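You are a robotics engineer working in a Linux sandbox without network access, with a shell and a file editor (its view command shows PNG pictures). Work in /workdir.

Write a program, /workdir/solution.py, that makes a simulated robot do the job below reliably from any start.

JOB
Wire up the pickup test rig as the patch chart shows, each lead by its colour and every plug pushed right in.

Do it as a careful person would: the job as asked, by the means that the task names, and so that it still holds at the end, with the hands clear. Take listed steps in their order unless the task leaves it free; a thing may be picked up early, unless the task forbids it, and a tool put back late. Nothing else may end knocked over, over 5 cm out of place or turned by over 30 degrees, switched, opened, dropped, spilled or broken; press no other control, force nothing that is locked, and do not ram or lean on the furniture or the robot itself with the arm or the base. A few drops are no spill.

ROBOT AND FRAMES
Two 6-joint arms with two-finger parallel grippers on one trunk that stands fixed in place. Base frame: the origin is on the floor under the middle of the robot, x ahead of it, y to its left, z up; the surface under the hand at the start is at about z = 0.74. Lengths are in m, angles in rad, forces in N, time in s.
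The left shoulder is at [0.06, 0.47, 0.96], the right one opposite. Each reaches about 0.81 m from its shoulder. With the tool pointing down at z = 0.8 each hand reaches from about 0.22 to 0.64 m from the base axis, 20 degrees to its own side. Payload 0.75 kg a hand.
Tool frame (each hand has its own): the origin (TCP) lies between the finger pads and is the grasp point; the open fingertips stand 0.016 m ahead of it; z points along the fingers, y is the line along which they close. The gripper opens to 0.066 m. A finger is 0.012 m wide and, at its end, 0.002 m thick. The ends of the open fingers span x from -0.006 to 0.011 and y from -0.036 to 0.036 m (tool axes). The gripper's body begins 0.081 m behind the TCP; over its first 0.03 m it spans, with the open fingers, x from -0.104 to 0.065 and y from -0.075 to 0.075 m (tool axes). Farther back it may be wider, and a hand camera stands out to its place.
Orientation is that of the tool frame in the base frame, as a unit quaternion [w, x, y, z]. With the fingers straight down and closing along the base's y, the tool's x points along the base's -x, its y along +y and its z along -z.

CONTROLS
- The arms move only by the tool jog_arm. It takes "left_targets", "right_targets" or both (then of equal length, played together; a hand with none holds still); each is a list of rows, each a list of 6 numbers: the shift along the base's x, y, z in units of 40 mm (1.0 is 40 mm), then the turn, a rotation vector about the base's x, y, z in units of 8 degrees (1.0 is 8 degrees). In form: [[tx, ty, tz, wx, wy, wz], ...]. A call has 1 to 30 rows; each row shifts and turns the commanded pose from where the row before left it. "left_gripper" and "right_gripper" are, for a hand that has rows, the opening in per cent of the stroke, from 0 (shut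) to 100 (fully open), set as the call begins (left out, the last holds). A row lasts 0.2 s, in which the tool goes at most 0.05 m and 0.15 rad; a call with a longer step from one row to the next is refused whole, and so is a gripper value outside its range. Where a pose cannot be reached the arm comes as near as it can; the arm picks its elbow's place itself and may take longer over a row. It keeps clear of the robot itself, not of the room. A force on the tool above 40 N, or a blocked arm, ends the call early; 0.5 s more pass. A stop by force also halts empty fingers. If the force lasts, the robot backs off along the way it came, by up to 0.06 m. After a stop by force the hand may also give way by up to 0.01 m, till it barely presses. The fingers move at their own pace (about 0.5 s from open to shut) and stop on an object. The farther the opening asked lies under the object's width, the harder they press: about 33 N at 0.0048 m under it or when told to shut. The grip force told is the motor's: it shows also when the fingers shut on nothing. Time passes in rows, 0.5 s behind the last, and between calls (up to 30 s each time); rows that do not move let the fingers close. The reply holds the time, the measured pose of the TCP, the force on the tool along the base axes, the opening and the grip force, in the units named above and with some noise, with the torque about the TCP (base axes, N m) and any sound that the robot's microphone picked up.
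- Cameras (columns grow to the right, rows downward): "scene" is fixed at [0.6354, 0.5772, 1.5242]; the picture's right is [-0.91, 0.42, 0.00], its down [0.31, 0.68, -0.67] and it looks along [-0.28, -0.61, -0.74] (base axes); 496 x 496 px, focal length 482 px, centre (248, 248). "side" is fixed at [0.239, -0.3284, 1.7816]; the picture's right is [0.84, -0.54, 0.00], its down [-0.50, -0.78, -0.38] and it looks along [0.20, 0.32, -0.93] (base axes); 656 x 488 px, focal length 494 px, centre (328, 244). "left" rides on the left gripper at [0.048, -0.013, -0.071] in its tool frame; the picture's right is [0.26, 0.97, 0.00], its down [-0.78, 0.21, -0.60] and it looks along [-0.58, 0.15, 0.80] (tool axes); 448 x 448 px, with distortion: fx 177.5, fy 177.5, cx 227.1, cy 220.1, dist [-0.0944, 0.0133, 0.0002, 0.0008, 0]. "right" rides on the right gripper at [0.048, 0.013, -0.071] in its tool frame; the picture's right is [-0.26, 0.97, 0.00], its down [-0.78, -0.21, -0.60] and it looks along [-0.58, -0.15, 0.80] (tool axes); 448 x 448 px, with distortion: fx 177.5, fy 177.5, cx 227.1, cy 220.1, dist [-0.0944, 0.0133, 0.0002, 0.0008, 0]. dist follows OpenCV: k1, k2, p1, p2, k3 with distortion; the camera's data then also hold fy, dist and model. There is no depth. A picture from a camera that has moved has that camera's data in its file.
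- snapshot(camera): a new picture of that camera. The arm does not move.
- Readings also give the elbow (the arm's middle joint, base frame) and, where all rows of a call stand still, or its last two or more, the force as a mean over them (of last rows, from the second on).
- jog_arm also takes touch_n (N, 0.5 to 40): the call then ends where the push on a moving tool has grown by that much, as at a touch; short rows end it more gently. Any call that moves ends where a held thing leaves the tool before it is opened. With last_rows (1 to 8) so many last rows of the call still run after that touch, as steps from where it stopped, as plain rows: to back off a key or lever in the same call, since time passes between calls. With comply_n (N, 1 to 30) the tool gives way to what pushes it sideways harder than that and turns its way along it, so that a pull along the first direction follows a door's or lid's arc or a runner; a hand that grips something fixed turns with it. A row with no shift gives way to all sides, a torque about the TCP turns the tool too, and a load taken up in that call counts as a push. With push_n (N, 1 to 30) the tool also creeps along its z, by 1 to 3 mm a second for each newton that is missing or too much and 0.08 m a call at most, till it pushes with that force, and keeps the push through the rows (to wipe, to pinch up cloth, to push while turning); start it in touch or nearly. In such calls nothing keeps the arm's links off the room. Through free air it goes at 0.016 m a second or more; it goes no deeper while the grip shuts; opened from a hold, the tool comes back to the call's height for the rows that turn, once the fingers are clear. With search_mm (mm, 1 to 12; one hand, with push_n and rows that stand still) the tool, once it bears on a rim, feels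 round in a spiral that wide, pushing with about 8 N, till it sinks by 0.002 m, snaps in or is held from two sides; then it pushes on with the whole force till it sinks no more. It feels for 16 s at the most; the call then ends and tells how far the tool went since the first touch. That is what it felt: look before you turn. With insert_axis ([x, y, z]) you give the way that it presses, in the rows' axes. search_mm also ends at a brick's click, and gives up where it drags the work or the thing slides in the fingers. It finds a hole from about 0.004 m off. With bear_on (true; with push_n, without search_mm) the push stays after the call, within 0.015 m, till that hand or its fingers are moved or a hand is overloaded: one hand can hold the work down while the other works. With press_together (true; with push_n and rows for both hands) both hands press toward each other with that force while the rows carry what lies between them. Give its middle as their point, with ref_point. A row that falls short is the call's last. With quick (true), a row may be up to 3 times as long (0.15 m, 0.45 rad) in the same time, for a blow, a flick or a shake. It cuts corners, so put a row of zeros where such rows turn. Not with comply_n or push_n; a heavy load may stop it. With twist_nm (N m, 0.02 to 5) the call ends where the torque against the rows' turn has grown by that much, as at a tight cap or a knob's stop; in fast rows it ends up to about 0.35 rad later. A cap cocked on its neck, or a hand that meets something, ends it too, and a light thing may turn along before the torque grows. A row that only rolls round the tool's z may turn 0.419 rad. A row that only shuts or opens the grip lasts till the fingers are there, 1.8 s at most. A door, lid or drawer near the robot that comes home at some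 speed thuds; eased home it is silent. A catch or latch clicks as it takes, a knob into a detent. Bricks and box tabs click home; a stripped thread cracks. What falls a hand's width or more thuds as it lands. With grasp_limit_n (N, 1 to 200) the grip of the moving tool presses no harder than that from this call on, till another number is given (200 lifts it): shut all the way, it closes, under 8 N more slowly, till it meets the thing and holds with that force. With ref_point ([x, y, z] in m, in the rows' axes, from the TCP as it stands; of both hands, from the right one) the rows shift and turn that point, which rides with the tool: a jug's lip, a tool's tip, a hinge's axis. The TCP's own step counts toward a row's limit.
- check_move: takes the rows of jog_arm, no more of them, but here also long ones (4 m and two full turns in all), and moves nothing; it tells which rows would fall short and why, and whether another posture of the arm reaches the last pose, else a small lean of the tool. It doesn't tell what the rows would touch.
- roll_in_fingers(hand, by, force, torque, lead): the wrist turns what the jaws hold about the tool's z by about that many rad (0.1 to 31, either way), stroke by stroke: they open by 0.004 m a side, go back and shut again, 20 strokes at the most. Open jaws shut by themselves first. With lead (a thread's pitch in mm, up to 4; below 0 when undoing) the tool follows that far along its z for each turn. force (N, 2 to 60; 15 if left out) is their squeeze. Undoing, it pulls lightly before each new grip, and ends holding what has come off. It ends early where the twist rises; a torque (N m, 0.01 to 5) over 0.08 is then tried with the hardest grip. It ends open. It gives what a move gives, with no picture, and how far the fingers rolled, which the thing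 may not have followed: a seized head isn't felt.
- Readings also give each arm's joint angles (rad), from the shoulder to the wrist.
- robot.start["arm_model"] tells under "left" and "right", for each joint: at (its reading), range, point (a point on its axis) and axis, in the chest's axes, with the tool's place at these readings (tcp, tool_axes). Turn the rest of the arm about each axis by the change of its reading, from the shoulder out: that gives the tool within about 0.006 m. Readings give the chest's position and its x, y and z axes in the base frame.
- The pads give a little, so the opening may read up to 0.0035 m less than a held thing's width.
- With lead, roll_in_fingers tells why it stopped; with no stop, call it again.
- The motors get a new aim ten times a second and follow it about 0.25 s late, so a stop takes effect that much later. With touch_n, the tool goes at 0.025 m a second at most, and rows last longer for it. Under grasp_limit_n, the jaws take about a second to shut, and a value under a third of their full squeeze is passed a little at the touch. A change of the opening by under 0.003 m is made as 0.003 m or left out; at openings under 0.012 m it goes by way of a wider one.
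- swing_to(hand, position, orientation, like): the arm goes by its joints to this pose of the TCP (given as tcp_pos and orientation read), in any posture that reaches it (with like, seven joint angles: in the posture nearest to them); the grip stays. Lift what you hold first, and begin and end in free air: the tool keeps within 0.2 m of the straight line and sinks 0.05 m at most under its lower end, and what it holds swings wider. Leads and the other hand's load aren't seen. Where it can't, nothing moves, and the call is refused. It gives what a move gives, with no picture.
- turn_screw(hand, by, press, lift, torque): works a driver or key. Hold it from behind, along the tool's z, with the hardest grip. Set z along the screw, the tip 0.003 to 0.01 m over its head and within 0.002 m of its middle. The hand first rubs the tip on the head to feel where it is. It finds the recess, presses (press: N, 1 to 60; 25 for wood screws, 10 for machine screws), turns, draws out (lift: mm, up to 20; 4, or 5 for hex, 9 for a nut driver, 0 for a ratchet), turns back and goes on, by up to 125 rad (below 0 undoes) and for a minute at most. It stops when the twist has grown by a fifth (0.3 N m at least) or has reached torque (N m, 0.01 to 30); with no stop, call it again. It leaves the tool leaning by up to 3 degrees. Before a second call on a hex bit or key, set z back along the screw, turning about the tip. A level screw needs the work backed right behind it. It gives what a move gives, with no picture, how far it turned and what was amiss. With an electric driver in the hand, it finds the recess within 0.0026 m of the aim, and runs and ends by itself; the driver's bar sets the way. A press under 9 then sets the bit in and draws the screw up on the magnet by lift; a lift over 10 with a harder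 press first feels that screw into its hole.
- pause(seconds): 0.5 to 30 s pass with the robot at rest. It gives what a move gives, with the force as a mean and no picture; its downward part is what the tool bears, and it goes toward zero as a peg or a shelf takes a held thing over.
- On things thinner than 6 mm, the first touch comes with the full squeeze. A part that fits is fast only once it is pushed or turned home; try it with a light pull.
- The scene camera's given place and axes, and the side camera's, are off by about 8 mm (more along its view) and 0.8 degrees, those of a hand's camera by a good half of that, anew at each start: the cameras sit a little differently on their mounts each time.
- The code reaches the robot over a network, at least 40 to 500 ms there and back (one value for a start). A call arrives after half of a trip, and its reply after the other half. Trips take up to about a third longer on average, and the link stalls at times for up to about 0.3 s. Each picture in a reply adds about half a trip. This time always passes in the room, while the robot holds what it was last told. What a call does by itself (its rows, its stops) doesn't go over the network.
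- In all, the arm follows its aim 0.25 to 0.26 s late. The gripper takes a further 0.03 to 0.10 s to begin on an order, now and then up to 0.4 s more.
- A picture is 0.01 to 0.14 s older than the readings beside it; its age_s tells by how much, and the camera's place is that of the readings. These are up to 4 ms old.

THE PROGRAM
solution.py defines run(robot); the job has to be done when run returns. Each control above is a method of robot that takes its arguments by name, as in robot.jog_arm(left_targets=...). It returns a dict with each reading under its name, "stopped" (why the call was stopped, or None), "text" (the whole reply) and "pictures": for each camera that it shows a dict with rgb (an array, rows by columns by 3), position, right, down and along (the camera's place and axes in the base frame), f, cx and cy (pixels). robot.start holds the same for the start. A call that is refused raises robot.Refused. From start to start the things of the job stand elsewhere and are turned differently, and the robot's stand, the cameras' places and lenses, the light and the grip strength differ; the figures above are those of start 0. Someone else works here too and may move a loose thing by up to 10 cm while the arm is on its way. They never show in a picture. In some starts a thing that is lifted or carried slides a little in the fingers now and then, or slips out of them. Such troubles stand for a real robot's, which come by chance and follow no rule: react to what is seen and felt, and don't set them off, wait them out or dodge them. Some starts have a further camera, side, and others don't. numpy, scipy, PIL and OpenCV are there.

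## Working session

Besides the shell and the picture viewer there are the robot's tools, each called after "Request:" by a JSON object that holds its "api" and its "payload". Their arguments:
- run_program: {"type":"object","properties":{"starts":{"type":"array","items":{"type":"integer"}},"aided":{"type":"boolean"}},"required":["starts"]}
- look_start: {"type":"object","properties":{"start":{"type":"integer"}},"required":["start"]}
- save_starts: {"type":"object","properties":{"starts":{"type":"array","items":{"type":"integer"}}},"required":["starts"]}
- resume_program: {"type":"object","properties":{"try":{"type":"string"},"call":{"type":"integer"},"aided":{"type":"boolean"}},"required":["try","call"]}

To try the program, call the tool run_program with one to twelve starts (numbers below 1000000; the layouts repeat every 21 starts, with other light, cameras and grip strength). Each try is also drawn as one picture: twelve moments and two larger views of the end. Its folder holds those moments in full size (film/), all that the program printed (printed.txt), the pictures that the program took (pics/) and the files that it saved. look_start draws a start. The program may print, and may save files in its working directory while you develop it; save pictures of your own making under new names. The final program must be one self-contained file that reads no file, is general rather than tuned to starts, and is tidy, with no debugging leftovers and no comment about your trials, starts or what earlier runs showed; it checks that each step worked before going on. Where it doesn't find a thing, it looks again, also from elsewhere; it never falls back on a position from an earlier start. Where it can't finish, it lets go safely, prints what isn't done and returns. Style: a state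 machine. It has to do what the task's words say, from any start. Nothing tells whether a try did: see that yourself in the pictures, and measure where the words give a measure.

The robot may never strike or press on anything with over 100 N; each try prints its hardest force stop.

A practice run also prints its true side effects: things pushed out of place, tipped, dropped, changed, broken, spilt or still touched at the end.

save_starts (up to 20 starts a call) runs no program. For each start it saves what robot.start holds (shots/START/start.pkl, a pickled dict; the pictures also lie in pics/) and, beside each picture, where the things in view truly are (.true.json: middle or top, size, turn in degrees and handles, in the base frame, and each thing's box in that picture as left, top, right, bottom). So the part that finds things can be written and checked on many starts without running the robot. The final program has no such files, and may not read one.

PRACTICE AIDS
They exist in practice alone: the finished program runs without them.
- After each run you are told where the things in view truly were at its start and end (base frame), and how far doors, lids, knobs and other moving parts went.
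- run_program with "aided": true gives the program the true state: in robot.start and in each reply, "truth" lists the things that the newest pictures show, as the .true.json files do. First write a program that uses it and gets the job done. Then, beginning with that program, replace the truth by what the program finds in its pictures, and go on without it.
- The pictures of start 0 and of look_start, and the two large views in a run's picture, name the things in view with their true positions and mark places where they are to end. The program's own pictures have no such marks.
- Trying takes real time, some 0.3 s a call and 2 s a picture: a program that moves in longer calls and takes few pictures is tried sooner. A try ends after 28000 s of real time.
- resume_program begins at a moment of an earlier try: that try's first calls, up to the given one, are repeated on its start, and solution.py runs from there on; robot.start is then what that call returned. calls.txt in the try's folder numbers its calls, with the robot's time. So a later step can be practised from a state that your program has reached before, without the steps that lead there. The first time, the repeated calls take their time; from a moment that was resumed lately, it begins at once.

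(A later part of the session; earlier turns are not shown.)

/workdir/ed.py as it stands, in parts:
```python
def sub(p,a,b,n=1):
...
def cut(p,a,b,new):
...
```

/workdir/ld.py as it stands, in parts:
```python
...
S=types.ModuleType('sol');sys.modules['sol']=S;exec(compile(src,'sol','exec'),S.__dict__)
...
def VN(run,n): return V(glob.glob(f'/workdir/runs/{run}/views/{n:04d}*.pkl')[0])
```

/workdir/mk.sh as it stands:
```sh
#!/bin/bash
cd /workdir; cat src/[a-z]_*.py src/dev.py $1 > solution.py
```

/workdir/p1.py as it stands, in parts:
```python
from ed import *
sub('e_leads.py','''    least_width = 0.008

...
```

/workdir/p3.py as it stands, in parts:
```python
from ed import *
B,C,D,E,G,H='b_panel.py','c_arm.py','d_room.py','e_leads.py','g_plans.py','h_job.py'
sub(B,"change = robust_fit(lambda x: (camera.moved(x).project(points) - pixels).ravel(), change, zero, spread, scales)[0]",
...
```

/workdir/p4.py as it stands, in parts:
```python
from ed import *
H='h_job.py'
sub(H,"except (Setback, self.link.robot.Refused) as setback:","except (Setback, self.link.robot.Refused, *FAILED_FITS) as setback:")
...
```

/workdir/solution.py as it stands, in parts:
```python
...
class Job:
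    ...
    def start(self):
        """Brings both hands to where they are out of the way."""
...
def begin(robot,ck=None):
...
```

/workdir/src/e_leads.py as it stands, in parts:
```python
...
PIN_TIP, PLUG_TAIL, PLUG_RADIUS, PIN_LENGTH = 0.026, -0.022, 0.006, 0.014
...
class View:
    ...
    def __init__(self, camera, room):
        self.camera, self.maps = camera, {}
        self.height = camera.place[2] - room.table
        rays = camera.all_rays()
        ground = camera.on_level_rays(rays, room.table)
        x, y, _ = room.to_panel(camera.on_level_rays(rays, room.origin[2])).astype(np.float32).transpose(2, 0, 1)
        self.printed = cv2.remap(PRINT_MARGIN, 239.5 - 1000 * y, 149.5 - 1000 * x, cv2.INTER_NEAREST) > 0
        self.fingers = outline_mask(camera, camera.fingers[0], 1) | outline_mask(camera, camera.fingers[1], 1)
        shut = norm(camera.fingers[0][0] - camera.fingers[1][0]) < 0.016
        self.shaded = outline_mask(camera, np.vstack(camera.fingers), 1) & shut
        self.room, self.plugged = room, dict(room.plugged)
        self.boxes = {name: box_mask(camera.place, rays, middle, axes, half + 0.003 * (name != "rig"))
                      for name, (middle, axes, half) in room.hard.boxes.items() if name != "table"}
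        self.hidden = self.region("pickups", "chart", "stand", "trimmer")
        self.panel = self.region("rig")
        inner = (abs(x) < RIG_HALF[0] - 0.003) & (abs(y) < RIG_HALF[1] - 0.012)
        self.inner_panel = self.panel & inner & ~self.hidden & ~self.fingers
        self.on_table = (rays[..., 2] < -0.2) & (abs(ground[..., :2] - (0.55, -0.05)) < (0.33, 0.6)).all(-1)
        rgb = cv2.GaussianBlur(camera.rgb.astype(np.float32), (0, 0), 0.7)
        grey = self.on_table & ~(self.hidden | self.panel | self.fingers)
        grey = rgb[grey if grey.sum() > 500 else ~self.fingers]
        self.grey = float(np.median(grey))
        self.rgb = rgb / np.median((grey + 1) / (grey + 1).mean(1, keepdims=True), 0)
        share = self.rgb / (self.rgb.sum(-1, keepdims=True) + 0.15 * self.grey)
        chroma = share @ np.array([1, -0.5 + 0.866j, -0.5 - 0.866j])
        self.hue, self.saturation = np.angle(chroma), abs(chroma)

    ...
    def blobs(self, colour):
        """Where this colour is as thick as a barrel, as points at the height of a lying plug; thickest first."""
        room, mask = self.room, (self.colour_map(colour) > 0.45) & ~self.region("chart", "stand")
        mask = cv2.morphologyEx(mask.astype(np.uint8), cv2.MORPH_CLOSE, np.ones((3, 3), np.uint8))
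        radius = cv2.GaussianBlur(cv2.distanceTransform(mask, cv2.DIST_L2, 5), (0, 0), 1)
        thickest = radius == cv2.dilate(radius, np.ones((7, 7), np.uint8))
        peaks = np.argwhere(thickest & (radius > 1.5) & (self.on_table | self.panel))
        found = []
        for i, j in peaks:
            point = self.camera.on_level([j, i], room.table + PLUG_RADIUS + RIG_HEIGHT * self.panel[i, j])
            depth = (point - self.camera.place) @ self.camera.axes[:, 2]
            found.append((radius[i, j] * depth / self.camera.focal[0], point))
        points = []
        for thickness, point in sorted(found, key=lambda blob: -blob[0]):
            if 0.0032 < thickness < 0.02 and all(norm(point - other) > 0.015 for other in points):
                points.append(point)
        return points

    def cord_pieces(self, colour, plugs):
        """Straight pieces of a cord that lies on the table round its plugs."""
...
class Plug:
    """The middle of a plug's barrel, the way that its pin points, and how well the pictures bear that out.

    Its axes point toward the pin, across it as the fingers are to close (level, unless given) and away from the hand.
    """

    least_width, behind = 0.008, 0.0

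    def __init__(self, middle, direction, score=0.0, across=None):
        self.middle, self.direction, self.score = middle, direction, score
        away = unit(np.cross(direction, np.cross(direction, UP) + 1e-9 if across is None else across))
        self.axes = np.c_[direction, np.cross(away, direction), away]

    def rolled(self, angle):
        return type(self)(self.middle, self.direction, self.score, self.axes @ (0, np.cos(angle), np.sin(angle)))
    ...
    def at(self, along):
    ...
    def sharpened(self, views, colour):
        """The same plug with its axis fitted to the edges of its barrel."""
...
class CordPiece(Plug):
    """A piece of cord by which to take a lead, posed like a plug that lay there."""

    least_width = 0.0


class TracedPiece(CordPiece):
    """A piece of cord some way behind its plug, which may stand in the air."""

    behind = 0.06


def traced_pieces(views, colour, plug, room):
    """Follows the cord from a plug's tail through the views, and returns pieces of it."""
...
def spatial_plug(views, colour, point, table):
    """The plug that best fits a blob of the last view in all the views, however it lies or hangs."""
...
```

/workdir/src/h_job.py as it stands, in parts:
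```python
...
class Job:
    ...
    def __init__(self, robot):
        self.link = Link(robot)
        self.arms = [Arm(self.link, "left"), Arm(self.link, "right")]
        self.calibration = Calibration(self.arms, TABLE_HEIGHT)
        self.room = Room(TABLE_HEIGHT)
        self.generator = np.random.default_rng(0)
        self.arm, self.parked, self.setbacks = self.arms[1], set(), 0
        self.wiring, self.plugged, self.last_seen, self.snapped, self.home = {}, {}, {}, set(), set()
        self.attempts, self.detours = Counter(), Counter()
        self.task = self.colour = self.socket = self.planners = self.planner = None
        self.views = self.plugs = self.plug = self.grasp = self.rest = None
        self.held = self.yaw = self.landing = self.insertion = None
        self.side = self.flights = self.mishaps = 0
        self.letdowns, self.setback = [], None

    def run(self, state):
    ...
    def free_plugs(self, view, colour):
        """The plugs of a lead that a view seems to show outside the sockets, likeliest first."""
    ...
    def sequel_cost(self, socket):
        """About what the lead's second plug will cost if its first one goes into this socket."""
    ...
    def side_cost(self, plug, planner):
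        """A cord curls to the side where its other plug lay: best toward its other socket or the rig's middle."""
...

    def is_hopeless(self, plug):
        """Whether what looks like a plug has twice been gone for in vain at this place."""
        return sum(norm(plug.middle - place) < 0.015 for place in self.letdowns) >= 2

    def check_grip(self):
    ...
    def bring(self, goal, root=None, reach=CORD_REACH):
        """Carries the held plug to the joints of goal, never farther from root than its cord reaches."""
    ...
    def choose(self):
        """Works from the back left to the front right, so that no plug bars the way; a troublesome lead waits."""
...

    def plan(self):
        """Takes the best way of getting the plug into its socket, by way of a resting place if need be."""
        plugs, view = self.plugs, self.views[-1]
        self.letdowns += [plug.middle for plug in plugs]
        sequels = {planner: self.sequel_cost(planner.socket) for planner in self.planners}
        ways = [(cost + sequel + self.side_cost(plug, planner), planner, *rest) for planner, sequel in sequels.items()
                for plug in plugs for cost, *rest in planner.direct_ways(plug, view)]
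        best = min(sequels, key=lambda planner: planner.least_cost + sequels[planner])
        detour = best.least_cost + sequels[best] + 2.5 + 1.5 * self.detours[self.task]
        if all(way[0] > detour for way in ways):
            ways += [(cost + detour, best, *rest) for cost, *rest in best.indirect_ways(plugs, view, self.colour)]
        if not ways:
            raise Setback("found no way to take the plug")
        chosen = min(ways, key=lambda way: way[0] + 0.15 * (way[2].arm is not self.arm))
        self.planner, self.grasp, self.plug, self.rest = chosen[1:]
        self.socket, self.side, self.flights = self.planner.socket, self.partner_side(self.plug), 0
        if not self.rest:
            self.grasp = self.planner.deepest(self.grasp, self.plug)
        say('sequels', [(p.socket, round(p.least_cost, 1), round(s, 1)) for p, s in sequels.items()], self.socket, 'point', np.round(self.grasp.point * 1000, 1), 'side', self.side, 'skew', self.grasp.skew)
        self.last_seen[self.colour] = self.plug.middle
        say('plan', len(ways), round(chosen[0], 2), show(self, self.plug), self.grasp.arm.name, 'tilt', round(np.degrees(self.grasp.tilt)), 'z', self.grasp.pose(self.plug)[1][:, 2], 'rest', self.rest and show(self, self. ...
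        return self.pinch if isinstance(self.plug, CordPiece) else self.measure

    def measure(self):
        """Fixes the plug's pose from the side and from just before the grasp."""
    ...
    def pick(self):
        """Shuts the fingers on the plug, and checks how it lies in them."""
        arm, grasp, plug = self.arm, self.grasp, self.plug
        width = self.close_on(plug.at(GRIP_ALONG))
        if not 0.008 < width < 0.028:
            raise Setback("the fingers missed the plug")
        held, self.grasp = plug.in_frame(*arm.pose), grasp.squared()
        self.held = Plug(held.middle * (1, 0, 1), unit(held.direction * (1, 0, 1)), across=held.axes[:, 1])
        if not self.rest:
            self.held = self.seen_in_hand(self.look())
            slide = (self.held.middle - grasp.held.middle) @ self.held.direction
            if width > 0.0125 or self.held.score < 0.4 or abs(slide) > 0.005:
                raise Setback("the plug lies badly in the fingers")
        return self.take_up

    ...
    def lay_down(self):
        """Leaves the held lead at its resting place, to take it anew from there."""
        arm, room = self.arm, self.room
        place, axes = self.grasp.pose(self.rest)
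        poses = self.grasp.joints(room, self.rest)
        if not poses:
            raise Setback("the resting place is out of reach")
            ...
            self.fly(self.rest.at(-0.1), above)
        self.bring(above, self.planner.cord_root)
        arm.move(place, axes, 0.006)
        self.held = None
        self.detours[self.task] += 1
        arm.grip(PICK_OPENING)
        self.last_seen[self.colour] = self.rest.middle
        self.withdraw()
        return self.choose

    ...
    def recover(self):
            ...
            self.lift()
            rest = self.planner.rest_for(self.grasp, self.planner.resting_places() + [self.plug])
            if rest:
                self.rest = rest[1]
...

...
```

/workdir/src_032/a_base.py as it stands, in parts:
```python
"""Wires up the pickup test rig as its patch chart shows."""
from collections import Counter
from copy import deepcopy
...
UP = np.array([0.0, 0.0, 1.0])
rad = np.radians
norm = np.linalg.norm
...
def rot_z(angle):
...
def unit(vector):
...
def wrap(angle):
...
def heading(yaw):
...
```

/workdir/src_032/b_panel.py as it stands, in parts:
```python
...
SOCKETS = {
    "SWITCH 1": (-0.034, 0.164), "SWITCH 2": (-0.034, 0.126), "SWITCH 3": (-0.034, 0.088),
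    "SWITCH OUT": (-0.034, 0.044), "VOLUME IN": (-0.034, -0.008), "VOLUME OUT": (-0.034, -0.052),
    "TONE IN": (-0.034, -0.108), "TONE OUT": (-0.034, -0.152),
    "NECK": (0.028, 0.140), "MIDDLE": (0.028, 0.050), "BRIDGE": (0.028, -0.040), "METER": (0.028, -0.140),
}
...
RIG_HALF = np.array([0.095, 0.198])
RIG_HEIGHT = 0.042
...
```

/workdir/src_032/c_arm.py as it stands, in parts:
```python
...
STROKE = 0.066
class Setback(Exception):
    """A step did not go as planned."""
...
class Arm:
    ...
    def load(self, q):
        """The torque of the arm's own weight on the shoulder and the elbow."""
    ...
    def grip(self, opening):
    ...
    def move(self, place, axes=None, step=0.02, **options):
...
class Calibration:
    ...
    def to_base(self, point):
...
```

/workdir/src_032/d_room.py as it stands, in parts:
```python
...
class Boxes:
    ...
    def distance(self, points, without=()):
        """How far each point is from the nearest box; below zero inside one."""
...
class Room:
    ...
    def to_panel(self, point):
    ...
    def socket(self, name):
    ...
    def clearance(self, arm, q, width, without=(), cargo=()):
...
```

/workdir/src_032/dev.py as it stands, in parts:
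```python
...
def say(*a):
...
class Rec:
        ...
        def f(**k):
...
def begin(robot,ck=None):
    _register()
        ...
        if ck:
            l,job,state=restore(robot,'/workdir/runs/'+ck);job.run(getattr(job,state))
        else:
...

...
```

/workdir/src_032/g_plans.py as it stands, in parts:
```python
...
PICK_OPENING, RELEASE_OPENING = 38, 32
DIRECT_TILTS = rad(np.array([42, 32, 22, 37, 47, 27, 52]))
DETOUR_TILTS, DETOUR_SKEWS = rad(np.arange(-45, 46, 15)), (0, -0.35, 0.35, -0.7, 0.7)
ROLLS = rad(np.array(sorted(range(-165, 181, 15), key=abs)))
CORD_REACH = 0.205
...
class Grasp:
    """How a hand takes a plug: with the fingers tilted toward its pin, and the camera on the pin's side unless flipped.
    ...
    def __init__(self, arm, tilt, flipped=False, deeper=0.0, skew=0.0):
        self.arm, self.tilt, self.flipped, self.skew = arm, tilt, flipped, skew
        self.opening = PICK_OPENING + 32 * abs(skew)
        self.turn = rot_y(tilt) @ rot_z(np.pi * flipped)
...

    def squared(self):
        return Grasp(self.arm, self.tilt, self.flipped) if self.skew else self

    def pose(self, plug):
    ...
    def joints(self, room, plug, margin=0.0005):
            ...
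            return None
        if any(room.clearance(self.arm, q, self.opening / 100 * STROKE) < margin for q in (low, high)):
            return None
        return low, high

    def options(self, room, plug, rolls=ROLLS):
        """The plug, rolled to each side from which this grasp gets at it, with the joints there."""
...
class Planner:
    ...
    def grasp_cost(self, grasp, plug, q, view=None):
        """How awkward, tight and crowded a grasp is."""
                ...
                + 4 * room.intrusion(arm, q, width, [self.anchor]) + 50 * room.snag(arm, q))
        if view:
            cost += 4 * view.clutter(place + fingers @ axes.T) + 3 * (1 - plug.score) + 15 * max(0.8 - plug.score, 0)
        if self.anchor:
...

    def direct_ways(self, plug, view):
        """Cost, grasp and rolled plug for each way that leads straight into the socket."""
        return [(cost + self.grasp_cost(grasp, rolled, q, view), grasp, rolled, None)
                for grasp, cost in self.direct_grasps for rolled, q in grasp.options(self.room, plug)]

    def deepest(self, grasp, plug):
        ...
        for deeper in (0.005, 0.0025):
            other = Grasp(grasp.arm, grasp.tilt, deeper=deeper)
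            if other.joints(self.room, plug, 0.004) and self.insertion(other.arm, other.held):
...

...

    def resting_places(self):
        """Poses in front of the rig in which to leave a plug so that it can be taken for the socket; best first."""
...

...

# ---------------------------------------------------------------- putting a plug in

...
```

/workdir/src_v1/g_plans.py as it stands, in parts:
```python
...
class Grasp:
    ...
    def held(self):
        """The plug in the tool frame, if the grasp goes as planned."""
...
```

View /tmp/m.png

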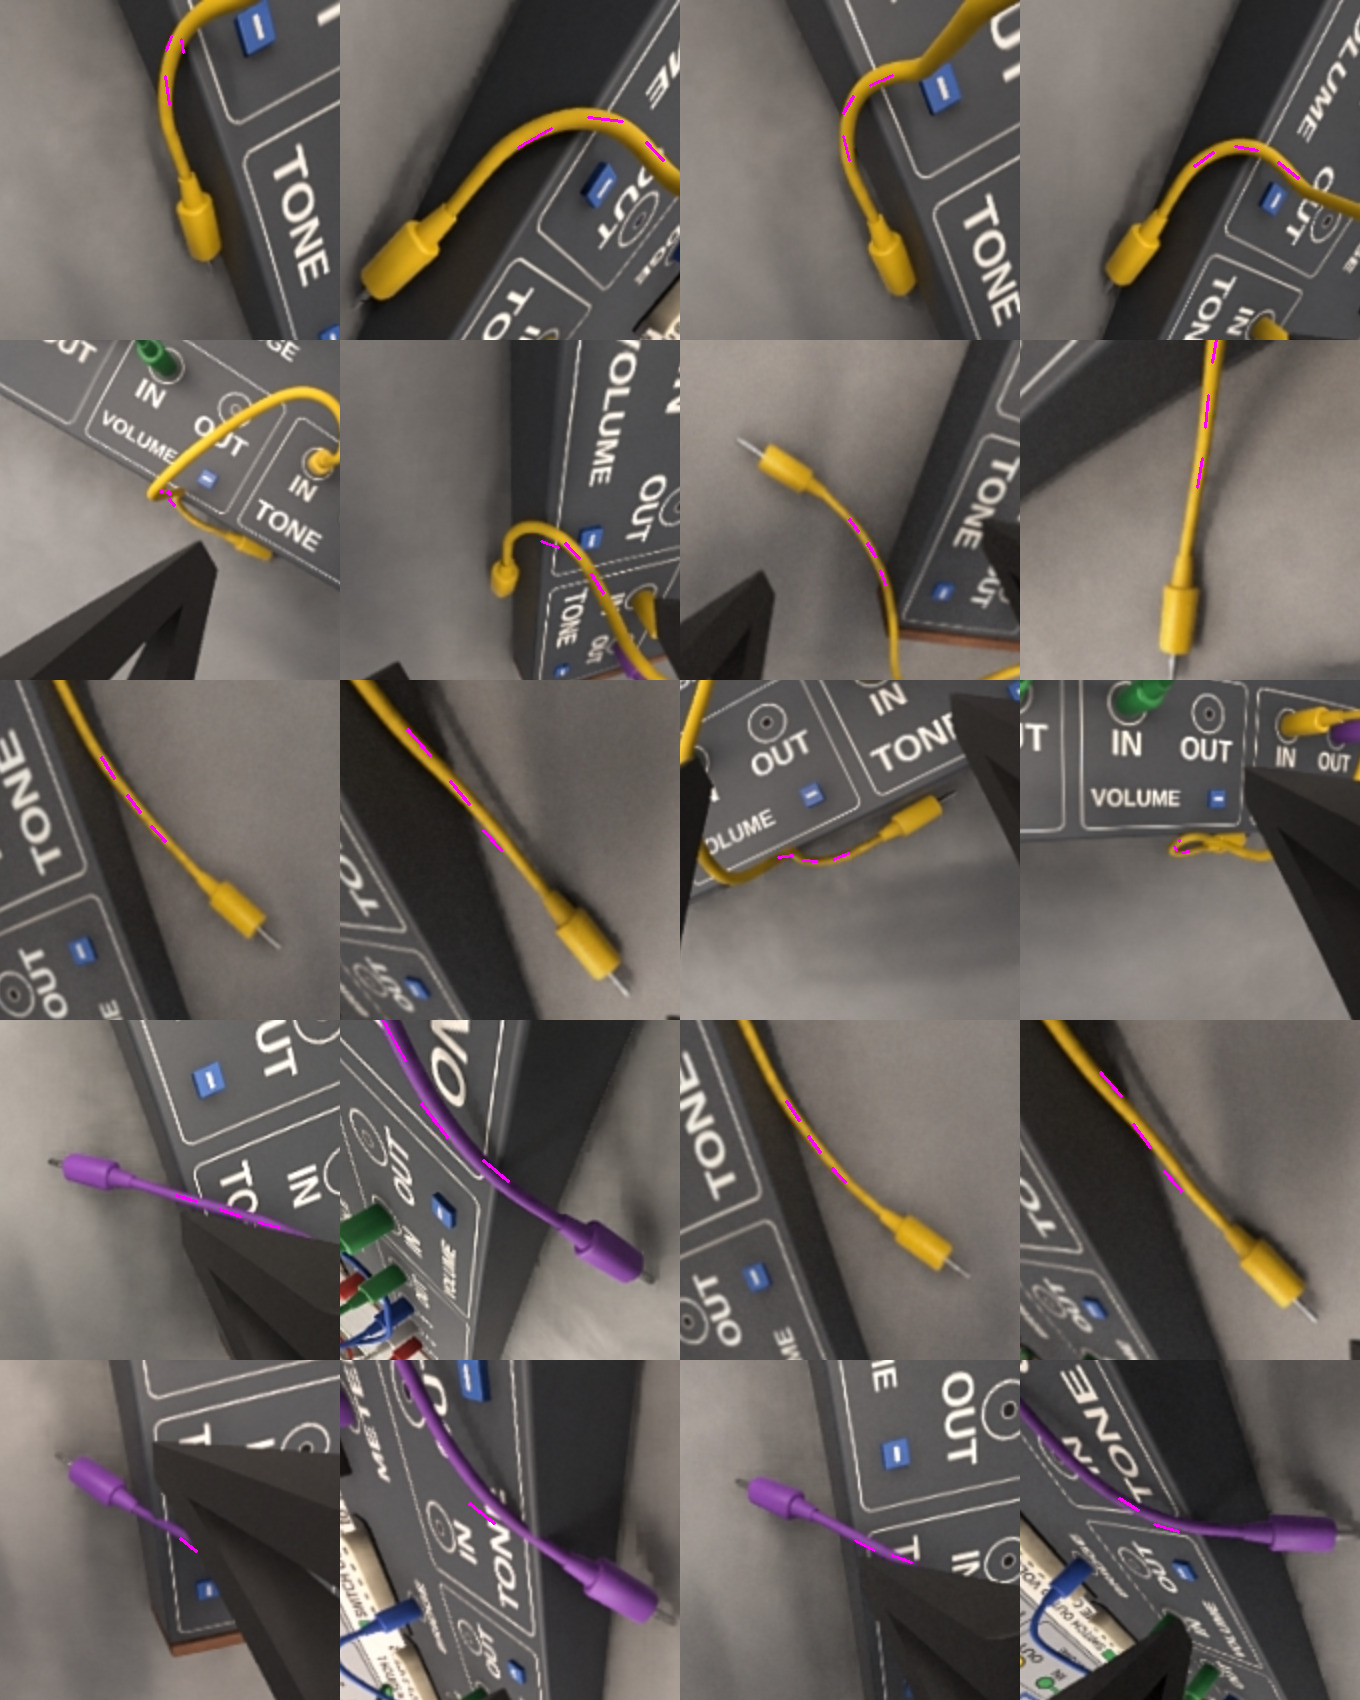

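```bash
cd /workdir && cat > p2.py <<'E'
from ed import *
G='g_plans.py';H='h_job.py'
sub(G,'''DETOUR_TILTS, DETOUR_SKEWS = rad(np.arange(-45, 46, 15)), (0, -0.35, 0.35, -0.7, 0.7)''',
'''DETOUR_TILTS, SKEWS = rad(np.arange(-45, 46, 15)), (-0.35, 0.35, -0.7, 0.7)''')
sub(G,'''        self.arm, self.tilt, self.flipped, self.skew = arm, tilt, flipped, skew
''','''        self.arm, self.tilt, self.flipped, self.deeper, self.skew = arm, tilt, flipped, deeper, skew
''')
sub(G,'''    def squared(self):
        return Grasp(self.arm, self.tilt, self.flipped) if self.skew else self
''','''    def skewed(self, skew):
        return Grasp(self.arm, self.tilt, self.flipped, self.deeper, skew)
''')
sub(G,'''        if view:
            cost += 4 * view.clutter''','''        if plug.middle[2] < room.origin[2]:
            cost += 600 * max(0.004 - room.clearance(arm, q, width, ["table"]), 0)
        if view:
            cost += 4 * view.clutter''')
sub(G,'''    def direct_ways(self, plug, view):
        """Cost, grasp and rolled plug for each way that leads straight into the socket."""
        return [(cost + self.grasp_cost(grasp, rolled, q, view), grasp, rolled, None)
                for grasp, cost in self.direct_grasps for rolled, q in grasp.options(self.room, plug)]
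''','''    def direct_ways(self, plug, view, skews):
        """Cost, grasp and rolled plug for each way that leads straight into the socket."""
        grasps = [(grasp.skewed(skew), cost + 3.5 * abs(skew)) for grasp, cost in self.direct_grasps for skew in skews]
        return [(cost + self.grasp_cost(grasp, rolled, q, view), grasp, rolled, None)
                for grasp, cost in grasps for rolled, q in grasp.options(self.room, plug)]
''')
sub(G,'other = Grasp(grasp.arm, grasp.tilt, deeper=deeper)','other = Grasp(grasp.arm, grasp.tilt, deeper=deeper, skew=grasp.skew)')
cut(G,'    def resting_places(self):','# ---------------------------------------------------------------- putting a plug in','''    def tethered_places(self):
        """Cost and pose of each place in front of the rig that a plug reaches while its other end is plugged in."""
        room, anchor = self.room, self.room.socket(self.anchor)
        passable = ["table", "rig", "trimmer 0", "trimmer 1", self.anchor]
        rows, columns = ((-0.145, 0.7), (-0.17, 0.2), (-0.195, 0.2)), np.arange(-0.135, 0.14, 0.045)
        for (x, dip), y, swing in product(rows, columns, (-1.5, -0.9, 0, 0.9, 1.5)):
            tip = room.to_base((x, y, 0.005 - RIG_HEIGHT))
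            direction = np.cos(dip) * rot_z(swing) @ unit((tip - anchor) * (1, 1, 0)) - np.sin(dip) * UP
            plug = Plug(tip - PIN_TIP * direction, direction)
            cord = np.linspace(anchor, plug.at(PLUG_TAIL), 12) * (1, 1, 0) + (anchor[2] + 0.03) * UP
            crowding = 30 * max(0.035 - room.hard.distance(cord, passable).min(), 0)
            if norm(plug.at(PLUG_TAIL - 0.03) - self.cord_root) < CORD_REACH - 0.04:
                yield crowding + 4 * abs(y - SOCKETS[self.anchor][1]) + 0.3 * abs(swing), plug

    def free_places(self):
        """Cost and pose of each place in front of the rig for a plug of a loose lead."""
        room = self.room
        for x, y, way in product((-0.155, -0.175), np.arange(-0.27, 0.3, 0.06), (1, -1)):
            middle = room.to_base((x, y, PLUG_RADIUS + 0.004 - RIG_HEIGHT))
            yield abs(y - SOCKETS[self.socket][1]), Plug(middle, heading(room.yaw + way * rad(85)))

    def outcomes(self, place, origin):
        """How a plug may come to lie that is let go at place. A plugged cord draws it back toward its origin."""
        middle = np.r_[place.middle[:2], self.room.table + PLUG_RADIUS]
        if not self.anchor:
            return [place] + [Plug(middle, heading(place.yaw + turn)) for turn in (-0.35, 0.35)]
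        pull, turn = (origin.middle - middle) * (1, 1, 0), np.clip(wrap(origin.yaw - place.yaw), -0.7, 0.7)
        pull = min(norm(pull), 0.035) * unit(pull)
        return [place] + [Plug(middle + share * pull, heading(place.yaw + share * turn)) for share in (0.4, 1)]

    def resting_places(self, origin, used):
        """Poses in which to leave the plug from origin so that it can be taken for the socket; best first."""
        rated = []
        for cost, place in self.tethered_places() if self.anchor else self.free_places():
            if min(place.at(PIN_TIP)[0], place.at(-0.05)[0]) > 0.25:
                repeats = sum(norm(place.at(-0.04) - other.at(-0.04)) < 0.03 for other in used)
                rated.append((cost + repeats + np.mean([*map(self.effort, self.outcomes(place, origin))]), place))
        say('places', len(rated), [(round(float(c), 1), np.round(self.room.to_panel(p.middle)[:2] * 1000).tolist(), round(np.degrees(wrap(p.yaw - self.room.yaw)))) for c, p in sorted(rated, key=lambda place: place[0])[:6]])
        return [place for _, place in sorted(rated, key=lambda place: place[0])]

    def rest_for(self, grasp, places, behind):
        """The first of these places that a grasp, so far behind the plug, can reach; with its rank, or None."""
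        for rank, place in enumerate(places):
            for rolled, _ in grasp.options(self.room, Plug(place.at(-behind), place.direction)):
                return rank, rolled
        return None

    def indirect_ways(self, handles, view, places):
        """Cost, grasp, rolled plug or piece of cord, and resting place for each way to a better place for a lead."""
        ways = []
        for arm, tilt, flipped, skew in product(self.arms, DETOUR_TILTS, (False, True), (0, *SKEWS)):
            grasp, rests = Grasp(arm, tilt, flipped, skew=skew), {}
            for handle in handles:
                by_cord = isinstance(handle, CordPiece)
                for rolled, q in () if by_cord and skew else grasp.options(self.room, handle, ROLLS[:handle.rolls]):
                    if handle.behind not in rests:
                        rests[handle.behind] = self.rest_for(grasp.skewed(0), places, handle.behind)
                    if rests[handle.behind]:
                        rank, rest = rests[handle.behind]
                        cost = 1.5 * by_cord + 0.08 * rank + 0.3 * abs(tilt) + 1.3 * abs(skew)
                        ways.append((cost + self.grasp_cost(grasp, rolled, q, view), grasp, rolled, rest))
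        return ways


''')
sub('e_leads.py','least_width, behind = 0.008, 0.0','least_width, behind, rolls = 0.008, 0.0, None')
sub('e_leads.py','''    least_width = 0.0

''','''    least_width, rolls = 0.0, 1

''')
sub('e_leads.py','    behind = 0.06\n','    behind, rolls = 0.06, None\n')
cut(H,'    def plan(self):','        if not ways:\n            raise Setback("found no way to take the plug")','''    def plan(self):
        """Takes the best way of getting the plug into its socket, by way of a resting place if need be."""
        view, sequels = self.views[-1], {planner: self.sequel_cost(planner.socket) for planner in self.planners}

        def direct(skews):
            return [(cost + sequel + self.side_cost(plug, planner) + self.letdowns_at(plug), planner, *rest)
                    for planner, sequel in sequels.items() for plug in self.plugs
                    for cost, *rest in planner.direct_ways(plug, view, skews)]

        ways, best = direct([0]), min(sequels, key=lambda planner: planner.least_cost + sequels[planner])
        detour = best.least_cost + sequels[best] + 2.5 + 1.5 * len(self.rests[self.task])
        if all(way[0] > detour for way in ways):
            first = max(self.plugs, key=lambda plug: plug.score)
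            if best.anchor:
                pieces = traced_pieces(self.views, self.colour, first, self.room)
            else:
                pieces = view.cord_pieces(self.colour, self.plugs)
            places = best.resting_places(first, self.rests[self.task])
            ways += [(cost + detour + self.letdowns_at(handle), best, grasp, handle, rest)
                     for cost, grasp, handle, rest in best.indirect_ways(self.plugs + pieces, view, places)]
            if best.anchor or self.rests[self.task]:
                ways += direct(SKEWS)
        self.letdowns += [plug.middle for plug in self.plugs if not ways]
''')
sub(H,'''        self.last_seen[self.colour] = self.plug.middle
        say('plan\'''','''        self.last_seen[self.colour] = self.plug.middle
        self.letdowns.append(self.plug.middle)
        say('plan\'''')
sub(H,'''    def is_hopeless(self, plug):
        """Whether what looks like a plug has twice been gone for in vain at this place."""
        return sum(norm(plug.middle - place) < 0.015 for place in self.letdowns) >= 2
''','''    def letdowns_at(self, plug):
        """How often what looks like a plug has been gone for in vain at this place."""
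        return sum(norm(plug.middle - place) < 0.015 for place in self.letdowns)

    def is_hopeless(self, plug):
        return self.letdowns_at(plug) >= (4 if plug.score > 0.8 else 2)
''')
sub(H,'self.attempts, self.detours = Counter(), Counter()','self.attempts, self.rests = Counter(), defaultdict(list)')
sub('a_base.py','import Counter','import Counter, defaultdict')
sub(H,'grasp.squared()','grasp.skewed(0)')
sub(H,'''        self.bring(above, self.planner.cord_root)
        arm.move(place, axes, 0.006)
        self.held = None
        self.detours[self.task] += 1
        arm.grip(PICK_OPENING)
        self.last_seen[self.colour] = self.rest.middle
''','''        self.bring(above, self.planner.cord_root, CORD_REACH - self.held.behind)
        arm.move(place, axes, 0.006)
        left, self.held = Plug(self.rest.at(self.held.behind), self.rest.direction), None
        self.rests[self.task].append(left)
        self.last_seen[self.colour] = left.middle
        arm.grip(PICK_OPENING)
''')
sub(H,'''            rest = self.planner.rest_for(self.grasp, self.planner.resting_places() + [self.plug])
''','''            places = self.planner.resting_places(self.plug, self.rests[self.task]) + [self.plug]
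            rest = self.planner.rest_for(self.grasp, places, self.held.behind)
''')
sub('dev.py',"job.run(getattr(job,state))","upgrade(job);job.run(getattr(job,state))")
open('src/dev.py','a').write('''
def upgrade(job):
    if not hasattr(job,'rests'): job.rests=defaultdict(list)
    if job.grasp and not hasattr(job.grasp,'deeper'): job.grasp.deeper=0.0
''')
E
python3 p2.py; cat > t49.py <<'E'
from ld import *
import time
S.say=lambda *a:print('  ',*a) if a[0] in('places','plan','traced') else None
def show(job,p): return f'<{type(p).__name__} {np.round(job.room.to_panel(p.middle)*1000,1)} yaw {np.degrees(wrap(p.yaw-job.room.yaw)):.0f} dip {np.degrees(p.dip):.1f} s {p.score:.2f}> skew {job.grasp.skew} flip {job.grasp.flipped}'
S.show=show
def test(run,a,b,used=()):
    ck=[f for f in sorted(glob.glob(f'runs/{run}/ck/*.pkl'),key=lambda f:int(f.split('/')[-1][:-4])) if int(f.split('/')[-1][:-4])<a][-1]
    l,job,state=pickle.load(open(ck,'rb'));job.rests=defaultdict(list);job.letdowns=[]
    job.choose();job.attempts[job.task]=min(job.attempts[job.task],2)
    vs=[VN(run,a),VN(run,b)];col=job.colour
    ps=[spatial_plug(vs,col,p.middle,job.room.table) for p in job.free_plugs(vs[1],col)[:3]]
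    job.plugs=[p.sharpened(vs,col) for p in ps if p.score>0.7];job.views=vs
    print(run,a,col,job.task)
    for k in range(3):
        t=time.time();job.letdowns=[];job.plan();print('   time',round(time.time()-t,1))
        if not job.rest:break
        job.rests[job.task].append(Plug(job.rest.at(job.plug.behind),job.rest.direction))
for c in [('032_start23',516,518),('032_start23',585,587),('032_start31',634,636),('032_start31',652,654)]: test(*c)
E
python3 t49.py
```

```text
032_start23 516 yellow ('yellow', 'VOLUME OUT')
   traced [1.  1.  1.  1.  1.  1.  1.  1.  0.9 0. ] [array([-103.,  -60.,   -9.]), array([-97., -51.,   3.]), array([-91., -53.,  17.])]
   places 51 [(2.2, [-172.0, -115.0], 87), (2.3, [-170.0, -25.0], 90), (2.3, [-147.0, -20.0], 84), (2.4, [-147.0, -110.0], 85), (2.5, [-173.0, -110.0], -83), (2.9, [-183.0, -113.0], -119)]
   plan 87 5.04 <Plug [-102.2 -100.1  -28. ] yaw -88 dip 28.6 s 0.84> skew 0.7 flip False right tilt 42 z [ 0.7963 -0.0527 -0.6025] rest None
   time 1.4
032_start23 585 yellow ('yellow', 'VOLUME OUT')
   traced [1.  1.  1.  1.  1.  1.  0.9 1.  1.  1. ] [array([-107.,  -54.,  -23.]), array([-104.,  -43.,  -12.]), array([-97., -37.,   1.])]
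   places 51 [(2.7, [-172.0, -115.0], 87), (2.8, [-170.0, -25.0], 90), (2.9, [-147.0, -110.0], 85), (2.9, [-147.0, -20.0], 84), (3.0, [-173.0, -110.0], -83), (3.3, [-183.0, -113.0], -119)]
   plan 31 6.35 <TracedPiece [-97.  -36.9   1.3] yaw -113 dip 59.9 s 1.00> skew 0 flip True right tilt 45 z [ 0.2181  0.2037 -0.9544] rest <Plug [-175.1 -174.1  -19.9] yaw 87 dip 11.5 s 0.00> skew 0 flip True
   time 1.3
   traced [1.  1.  1.  1.  1.  1.  0.9 1.  1.  1. ] [array([-107.,  -54.,  -23.]), array([-104.,  -43.,  -12.]), array([-97., -37.,   1.])]
   places 51 [(2.9, [-173.0, -110.0], -83), (2.9, [-147.0, -20.0], 84), (2.9, [-170.0, -25.0], 90), (2.9, [-147.0, -110.0], 85), (3.3, [-183.0, -113.0], -119), (3.5, [-165.0, -65.0], -102)]
   plan 31 7.98 <TracedPiece [-97.  -36.9   1.3] yaw -113 dip 59.9 s 1.00> skew 0 flip False right tilt 45 z [ 0.2181  0.2037 -0.9544] rest <Plug [-180.5  -51.4  -19.9] yaw -83 dip 11.5 s 0.00> skew 0 flip False
   time 1.3
   traced [1.  1.  1.  1.  1.  1.  0.9 1.  1.  1. ] [array([-107.,  -54.,  -23.]), array([-104.,  -43.,  -12.]), array([-97., -37.,   1.])]
   places 51 [(2.8, [-147.0, -110.0], 85), (2.9, [-147.0, -20.0], 84), (3.5, [-165.0, -65.0], -102), (3.7, [-172.0, -115.0], 87), (3.9, [-170.0, -25.0], 90), (3.9, [-173.0, -110.0], -83)]
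   plan 31 9.34 <TracedPiece [-97.  -36.9   1.3] yaw -113 dip 59.9 s 1.00> skew 0 flip False right tilt 45 z [ 0.2181  0.2037 -0.9544] rest <Plug [-150.9 -155.5   18.4] yaw 85 dip 40.1 s 0.00> skew 0 flip False
   time 1.4
032_start31 634 yellow ('yellow', 'VOLUME OUT')
   traced [1. 1. 1. 1. 1. 1. 1. 0. 0. 0.] [array([-124., -150.,  -33.]), array([-112., -158.,  -25.]), array([-105., -166.,  -14.])]
   places 51 [(2.0, [-147.0, -110.0], 85), (2.0, [-172.0, -115.0], 87), (2.1, [-154.0, -63.0], 64), (2.4, [-158.0, -15.0], 50), (2.9, [-150.0, 26.0], 74), (3.2, [-170.0, -25.0], 90)]
   plan 128 3.59 <Plug [-163.5 -129.3  -35.7] yaw 158 dip -0.4 s 0.92> skew 0 flip True right tilt 0 z [-0.0059  0.0024 -1.    ] rest <Plug [-146.8 -109.8  -20.3] yaw 85 dip 40.1 s 0.00> skew 0 flip True
   time 2.4
   traced [1. 1. 1. 1. 1. 1. 1. 0. 0. 0.] [array([-124., -150.,  -33.]), array([-112., -158.,  -25.]), array([-105., -166.,  -14.])]
   places 51 [(2.0, [-172.0, -115.0], 87), (2.1, [-154.0, -63.0], 64), (2.4, [-158.0, -15.0], 50), (2.9, [-150.0, 26.0], 74), (3.0, [-147.0, -110.0], 85), (3.2, [-170.0, -25.0], 90)]
   plan 128 4.6 <Plug [-163.5 -129.3  -35.7] yaw 158 dip -0.4 s 0.92> skew 0.7 flip False right tilt 27 z [-0.2146  0.405  -0.8888] rest None
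   time 2.5
032_start31 652 yellow ('yellow', 'VOLUME OUT')
   traced [1. 1. 1. 1. 1. 1. 1. 1. 1. 1.] [array([-111.,  -97.,  -35.]), array([-106., -112.,  -35.]), array([-100., -126.,  -31.])]
   places 51 [(2.3, [-176.0, -152.0], 138), (2.8, [-158.0, -15.0], 50), (2.8, [-163.0, -160.0], 105), (2.8, [-181.0, -112.0], 122), (3.4, [-172.0, -115.0], 87), (3.8, [-154.0, -63.0], 64)]
   plan 35 4.18 <Plug [-135.3  -58.6  -37.3] yaw 125 dip -0.8 s 0.91> skew 0 flip True right tilt -15 z [ 0.1396 -0.2021 -0.9694] rest <Plug [-176.1 -152.1  -31.8] yaw 138 dip 11.5 s 0.00> skew 0 flip True
   time 2.6
   traced [1. 1. 1. 1. 1. 1. 1. 1. 1. 1.] [array([-111.,  -97.,  -35.]), array([-106., -112.,  -35.]), array([-100., -126.,  -31.])]
   places 51 [(2.8, [-158.0, -15.0], 50), (2.8, [-181.0, -112.0], 122), (3.3, [-172.0, -115.0], 87), (3.3, [-176.0, -152.0], 138), (3.8, [-154.0, -63.0], 64), (3.8, [-188.0, -69.0], 107)]
   plan 35 5.61 <Plug [-135.3  -58.6  -37.3] yaw 125 dip -0.8 s 0.91> skew 0 flip False right tilt -15 z [ 0.1396 -0.2021 -0.9694] rest <Plug [-181.5 -111.6  -31.8] yaw 122 dip 11.5 s 0.00> skew 0 flip False
   time 2.4
   traced [1. 1. 1. 1. 1. 1. 1. 1. 1. 1.] [array([-111.,  -97.,  -35.]), array([-106., -112.,  -35.]), array([-100., -126.,  -31.])]
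   places 51 [(2.8, [-158.0, -15.0], 50), (3.3, [-176.0, -152.0], 138), (3.8, [-154.0, -63.0], 64), (3.9, [-150.0, 26.0], 74), (3.9, [-181.0, -112.0], 122), (3.9, [-163.0, -160.0], 105)]
   plan 35 7.17 <Plug [-135.3  -58.6  -37.3] yaw 125 dip -0.8 s 0.91> skew 0 flip False right tilt -15 z [ 0.1396 -0.2021 -0.9694] rest <Plug [-176.1 -152.1  -31.8] yaw 138 dip 11.5 s 0.00> skew 0 flip False
   time 2.4
```

```bash
cd /workdir && cat > p3.py <<'E'
from ed import *
G='g_plans.py';E_='e_leads.py'
sub(G,'''        if any(room.clearance(self.arm, q, self.opening / 100 * STROKE) < margin for q in (low, high)):
''','''        turned = [(*self.held.at(along), 0.002) for along in (PIN_TIP, PLUG_TAIL) if self.skew]
        if any(room.clearance(self.arm, q, self.opening / 100 * STROKE, (), turned) < margin for q in (low, high)):
''')
sub(E_,'''        inner = (abs(x)''','''        self.rise = RIG_HEIGHT * self.panel * np.where((abs(x) < RIG_HALF[0]) & (abs(y) < RIG_HALF[1]), 1, 0.25)
        inner = (abs(x)''')
sub(E_,'room.table + PLUG_RADIUS + RIG_HEIGHT * self.panel[i, j])','room.table + PLUG_RADIUS + self.rise[i, j])')
E
python3 p3.py; python3 t49.py | grep -v -E 'traced|time' | cut -c1-230; cat e.py mk.sh; ls runs/032_start23/ck | tr '\n' ' '; ls runs/032_start31/ck | tr '\n' ' '; head -3 runs/032_start23/calls.txt; grep -n -E '^ *(51[2-6])\b' runs/032_start23/calls.txt | cut -c1-120
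```

```text
032_start23 516 yellow ('yellow', 'VOLUME OUT')
   places 51 [(2.2, [-172.0, -115.0], 87), (2.3, [-170.0, -25.0], 90), (2.3, [-147.0, -20.0], 84), (2.4, [-147.0, -110.0], 85), (2.6, [-173.0, -110.0], -83), (3.0, [-183.0, -113.0], -119)]
   plan 80 5.7 <TracedPiece [-99.  -52.8   2.5] yaw -141 dip 62.3 s 1.00> skew 0 flip False right tilt 45 z [ 0.4097 -0.0534 -0.9106] rest <Plug [-175.1 -174.1  -19.9] yaw 87 dip 11.5 s 0.00> skew 0 flip False
   places 51 [(2.3, [-170.0, -25.0], 90), (2.3, [-147.0, -20.0], 84), (2.4, [-147.0, -110.0], 85), (2.6, [-173.0, -110.0], -83), (3.0, [-183.0, -113.0], -119), (3.2, [-172.0, -115.0], 87)]
   plan 80 7.2 <TracedPiece [-99.  -52.8   2.5] yaw -141 dip 62.3 s 1.00> skew 0 flip False right tilt 45 z [ 0.4097 -0.0534 -0.9106] rest <Plug [-170.   -84.3  -19.9] yaw 90 dip 11.5 s 0.00> skew 0 flip False
   places 51 [(2.3, [-147.0, -20.0], 84), (2.4, [-147.0, -110.0], 85), (3.2, [-172.0, -115.0], 87), (3.3, [-170.0, -25.0], 90), (3.4, [-165.0, -65.0], -102), (3.6, [-173.0, -110.0], -83)]
   plan 80 8.7 <TracedPiece [-99.  -52.8   2.5] yaw -141 dip 62.3 s 1.00> skew 0 flip False right tilt 45 z [ 0.4097 -0.0534 -0.9106] rest <Plug [-151.6  -65.4   18.4] yaw 84 dip 40.1 s 0.00> skew 0 flip False
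032_start23 585 yellow ('yellow', 'VOLUME OUT')
   places 51 [(2.7, [-172.0, -115.0], 87), (2.8, [-170.0, -25.0], 90), (2.9, [-147.0, -110.0], 85), (2.9, [-147.0, -20.0], 84), (3.0, [-173.0, -110.0], -83), (3.3, [-183.0, -113.0], -119)]
   plan 31 6.35 <TracedPiece [-97.  -36.9   1.3] yaw -113 dip 59.9 s 1.00> skew 0 flip True right tilt 45 z [ 0.2181  0.2037 -0.9544] rest <Plug [-175.1 -174.1  -19.9] yaw 87 dip 11.5 s 0.00> skew 0 flip True
   places 51 [(2.9, [-173.0, -110.0], -83), (2.9, [-147.0, -20.0], 84), (2.9, [-170.0, -25.0], 90), (2.9, [-147.0, -110.0], 85), (3.3, [-183.0, -113.0], -119), (3.5, [-165.0, -65.0], -102)]
   plan 31 7.98 <TracedPiece [-97.  -36.9   1.3] yaw -113 dip 59.9 s 1.00> skew 0 flip False right tilt 45 z [ 0.2181  0.2037 -0.9544] rest <Plug [-180.5  -51.4  -19.9] yaw -83 dip 11.5 s 0.00> skew 0 flip False
   places 51 [(2.8, [-147.0, -110.0], 85), (2.9, [-147.0, -20.0], 84), (3.5, [-165.0, -65.0], -102), (3.7, [-172.0, -115.0], 87), (3.9, [-170.0, -25.0], 90), (3.9, [-173.0, -110.0], -83)]
   plan 31 9.34 <TracedPiece [-97.  -36.9   1.3] yaw -113 dip 59.9 s 1.00> skew 0 flip False right tilt 45 z [ 0.2181  0.2037 -0.9544] rest <Plug [-150.9 -155.5   18.4] yaw 85 dip 40.1 s 0.00> skew 0 flip False
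032_start31 634 yellow ('yellow', 'VOLUME OUT')
   places 51 [(2.0, [-147.0, -110.0], 85), (2.0, [-172.0, -115.0], 87), (2.1, [-154.0, -63.0], 64), (2.4, [-158.0, -15.0], 50), (2.9, [-150.0, 26.0], 74), (3.2, [-170.0, -25.0], 90)]
   plan 128 3.59 <Plug [-163.5 -129.3  -35.7] yaw 158 dip -0.4 s 0.92> skew 0 flip True right tilt 0 z [-0.0059  0.0024 -1.    ] rest <Plug [-146.8 -109.8  -20.3] yaw 85 dip 40.1 s 0.00> skew 0 flip True
   places 51 [(2.0, [-172.0, -115.0], 87), (2.1, [-154.0, -63.0], 64), (2.4, [-158.0, -15.0], 50), (2.9, [-150.0, 26.0], 74), (3.0, [-147.0, -110.0], 85), (3.2, [-170.0, -25.0], 90)]
   plan 128 4.6 <Plug [-163.5 -129.3  -35.7] yaw 158 dip -0.4 s 0.92> skew 0.7 flip False right tilt 27 z [-0.2146  0.405  -0.8888] rest None
032_start31 652 yellow ('yellow', 'VOLUME OUT')
   places 51 [(2.3, [-176.0, -152.0], 138), (2.8, [-158.0, -15.0], 50), (2.8, [-163.0, -160.0], 105), (2.8, [-181.0, -112.0], 122), (3.4, [-172.0, -115.0], 87), (3.8, [-154.0, -63.0], 64)]
   plan 35 4.18 <Plug [-135.3  -58.6  -37.3] yaw 125 dip -0.8 s 0.91> skew 0 flip True right tilt -15 z [ 0.1396 -0.2021 -0.9694] rest <Plug [-176.1 -152.1  -31.8] yaw 138 dip 11.5 s 0.00> skew 0 flip True
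   places 51 [(2.8, [-158.0, -15.0], 50), (2.8, [-181.0, -112.0], 122), (3.3, [-172.0, -115.0], 87), (3.3, [-176.0, -152.0], 138), (3.8, [-154.0, -63.0], 64), (3.8, [-188.0, -69.0], 107)]
   plan 35 5.61 <Plug [-135.3  -58.6  -37.3] yaw 125 dip -0.8 s 0.91> skew 0 flip False right tilt -15 z [ 0.1396 -0.2021 -0.9694] rest <Plug [-181.5 -111.6  -31.8] yaw 122 dip 11.5 s 0.00> skew 0 flip False
   places 51 [(2.8, [-158.0, -15.0], 50), (3.3, [-176.0, -152.0], 138), (3.8, [-154.0, -63.0], 64), (3.9, [-150.0, 26.0], 74), (3.9, [-181.0, -112.0], 122), (3.9, [-163.0, -160.0], 105)]
   plan 35 7.17 <Plug [-135.3  -58.6  -37.3] yaw 125 dip -0.8 s 0.91> skew 0 flip False right tilt -15 z [ 0.1396 -0.2021 -0.9694] rest <Plug [-176.1 -152.1  -31.8] yaw 138 dip 11.5 s 0.00> skew 0 flip False
LIMIT=3900
def run(robot): begin(robot)
#!/bin/bash
cd /workdir; cat src/[a-z]_*.py src/dev.py $1 > solution.py
101.pkl 102.pkl 103.pkl 128.pkl 140.pkl 141.pkl 145.pkl 161.pkl 176.pkl 177.pkl 178.pkl 193.pkl 204.pkl 216.pkl 217.pkl 221.pkl 237.pkl 251.pkl 252.pkl 253.pkl 275.pkl 288.pkl 300.pkl 301.pkl 305.pkl 320.pkl 332.pkl 333.pkl 334.pkl 35.pkl 351.pkl 364.pkl 37.pkl 375.pkl 376.pkl 380.pkl 397.pkl 408.pkl 419.pkl 420.pkl 421.pkl 439.pkl 449.pkl 450.pkl 456.pkl 46.pkl 465.pkl 476.pkl 477.pkl 484.pkl 495.pkl 496.pkl 500.pkl 514.pkl 525.pkl 528.pkl 534.pkl 551.pkl 554.pkl 57.pkl 58.pkl 583.pkl 599.pkl 617.pkl 62.pkl 633.pkl 650.pkl 667.pkl 680.pkl 697.pkl 715.pkl 745.pkl 751.pkl 766.pkl 79.pkl 90.pkl 107.pkl 123.pkl 124.pkl 128.pkl 148.pkl 160.pkl 161.pkl 162.pkl 182.pkl 195.pkl 209.pkl 223.pkl 224.pkl 228.pkl 243.pkl 255.pkl 256.pkl 257.pkl 273.pkl 286.pkl 287.pkl 291.pkl 322.pkl 340.pkl 341.pkl 342.pkl 35.pkl 358.pkl 369.pkl 37.pkl 370.pkl 374.pkl 392.pkl 404.pkl 416.pkl 417.pkl 418.pkl 436.pkl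 447.pkl 448.pkl 452.pkl 46.pkl 470.pkl 484.pkl 495.pkl 496.pkl 497.pkl 525.pkl 539.pkl 551.pkl 552.pkl 559.pkl 573.pkl 580.pkl 59.pkl 591.pkl 592.pkl 596.pkl 60.pkl 619.pkl 632.pkl 64.pkl 645.pkl 646.pkl 650.pkl 660.pkl 661.pkl 665.pkl 675.pkl 676.pkl 680.pkl 690.pkl 691.pkl 695.pkl 706.pkl 707.pkl 711.pkl 724.pkl 725.pkl 729.pkl 739.pkl 753.pkl 754.pkl 758.pkl 768.pkl 769.pkl 773.pkl 785.pkl 786.pkl 790.pkl 802.pkl 803.pkl 807.pkl 821.pkl 822.pkl 826.pkl 837.pkl 838.pkl 842.pkl 852.pkl 853.pkl 857.pkl 867.pkl 868.pkl 872.pkl 97.pkl 1 2.3 s jog_arm
2 4.8 s jog_arm
3 8.7 s jog_arm
512:512 1105.5 s jog_arm
513:513 1105.7 s snapshot
514:514 1106.1 s snapshot
515:515 1109.9 s jog_arm
516:516 1110.1 s snapshot
```

```bash
cd /workdir && cat > p4.py <<'E'
from ed import *
G='g_plans.py'
sub(G,'def tethered_places(self):','def tethered_places(self, origin):')
sub(G,'self.tethered_places() if','self.tethered_places(origin) if')
sub(G,'''                yield crowding + 4 * abs(y - SOCKETS[self.anchor][1]) + 0.3 * abs(swing), plug
''','''                bending = 0.3 * abs(swing) + 0.3 * abs(wrap(plug.yaw - origin.yaw))
                yield crowding + bending + 4 * abs(y - SOCKETS[self.anchor][1]), plug
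''')
E
python3 p4.py; grep -E '^632 ' runs/032_start31/calls.txt; cat > e.py <<'E'
LIMIT=900
def run(robot): begin(robot,'032_start23/ck/514.pkl' if abs(robot.start['clock']-1106)<20 else '032_start31/ck/632.pkl')
E
./mk.sh e.py; python3 undef.py solution.py
```

```text
632 1352.3 s snapshot
undefined set()
self attrs set()
unused ['checkpoint', 'truth'] {'DIAGNOSE'} set()
```

Request:
{"api": "resume_program", "payload": {"try": "032_start23", "call": 514}}

```text
start 23: the program ran to its end; ended at 1106 s after 0 calls; force stops 0; side effects: none; picture: runs/033_start23/film.png
truly, at the start (base frame, m): red patch lead middle [0.452, 0.317, 0.743]; red plug middle [0.445, 0.232, 0.746], turned 100.0 degrees; red plug middle [0.485, 0.238, 0.746], turned 99.0 degrees; white patch lead middle [0.421, -0.42, 0.743]; white plug middle [0.402, -0.337, 0.746], turned 89.0 degrees; white plug middle [0.442, -0.337, 0.746], turned 89.0 degrees; blue patch lead middle [0.541, 0.276, 0.743]; blue plug middle [0.555, 0.191, 0.746], turned 113.0 degrees; blue plug middle [0.592, 0.206, 0.746], turned 113.0 degrees; green patch lead middle [0.577, -0.419, 0.744]; green plug middle [0.544, -0.344, 0.746], turned -169.0 degrees; green plug middle [0.562, -0.336, 0.746], turned -159.0 degrees; yellow patch lead middle [0.681, 0.306, 0.743]; yellow plug middle [0.649, 0.226, 0.746], turned 82.0 degrees; yellow plug middle [0.689, 0.22, 0.746], turned 81.0 degrees; purple patch lead middle [0.622, -0.435, 0.743]
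truly, at the end (base frame, m): red patch lead middle [0.517, 0.111, 0.813]; red plug middle [0.466, 0.088, 0.792], turned -32.0 degrees; red plug middle [0.531, 0.078, 0.792], turned 11.0 degrees; white patch lead middle [0.532, 0.048, 0.833]; white plug middle [0.474, 0.051, 0.792], turned -98.0 degrees; white plug middle [0.551, -0.01, 0.792], turned -149.0 degrees; blue patch lead middle [0.516, -0.027, 0.819]; blue plug middle [0.571, -0.097, 0.792], turned -36.0 degrees; blue plug middle [0.482, 0.014, 0.792], turned 8.0 degrees; green patch lead middle [0.505, -0.017, 0.834]; green plug middle [0.492, -0.029, 0.792], turned -102.0 degrees; green plug middle [0.503, -0.08, 0.792], turned -98.0 degrees; yellow patch lead middle [0.489, -0.152, 0.829]; yellow plug middle [0.46, -0.194, 0.752], turned 139.0 degrees; yellow plug middle [0.525, -0.178, 0.792], turned -92.0 degrees; purple patch lead middle [0.589, -0.241, 0.844]
```

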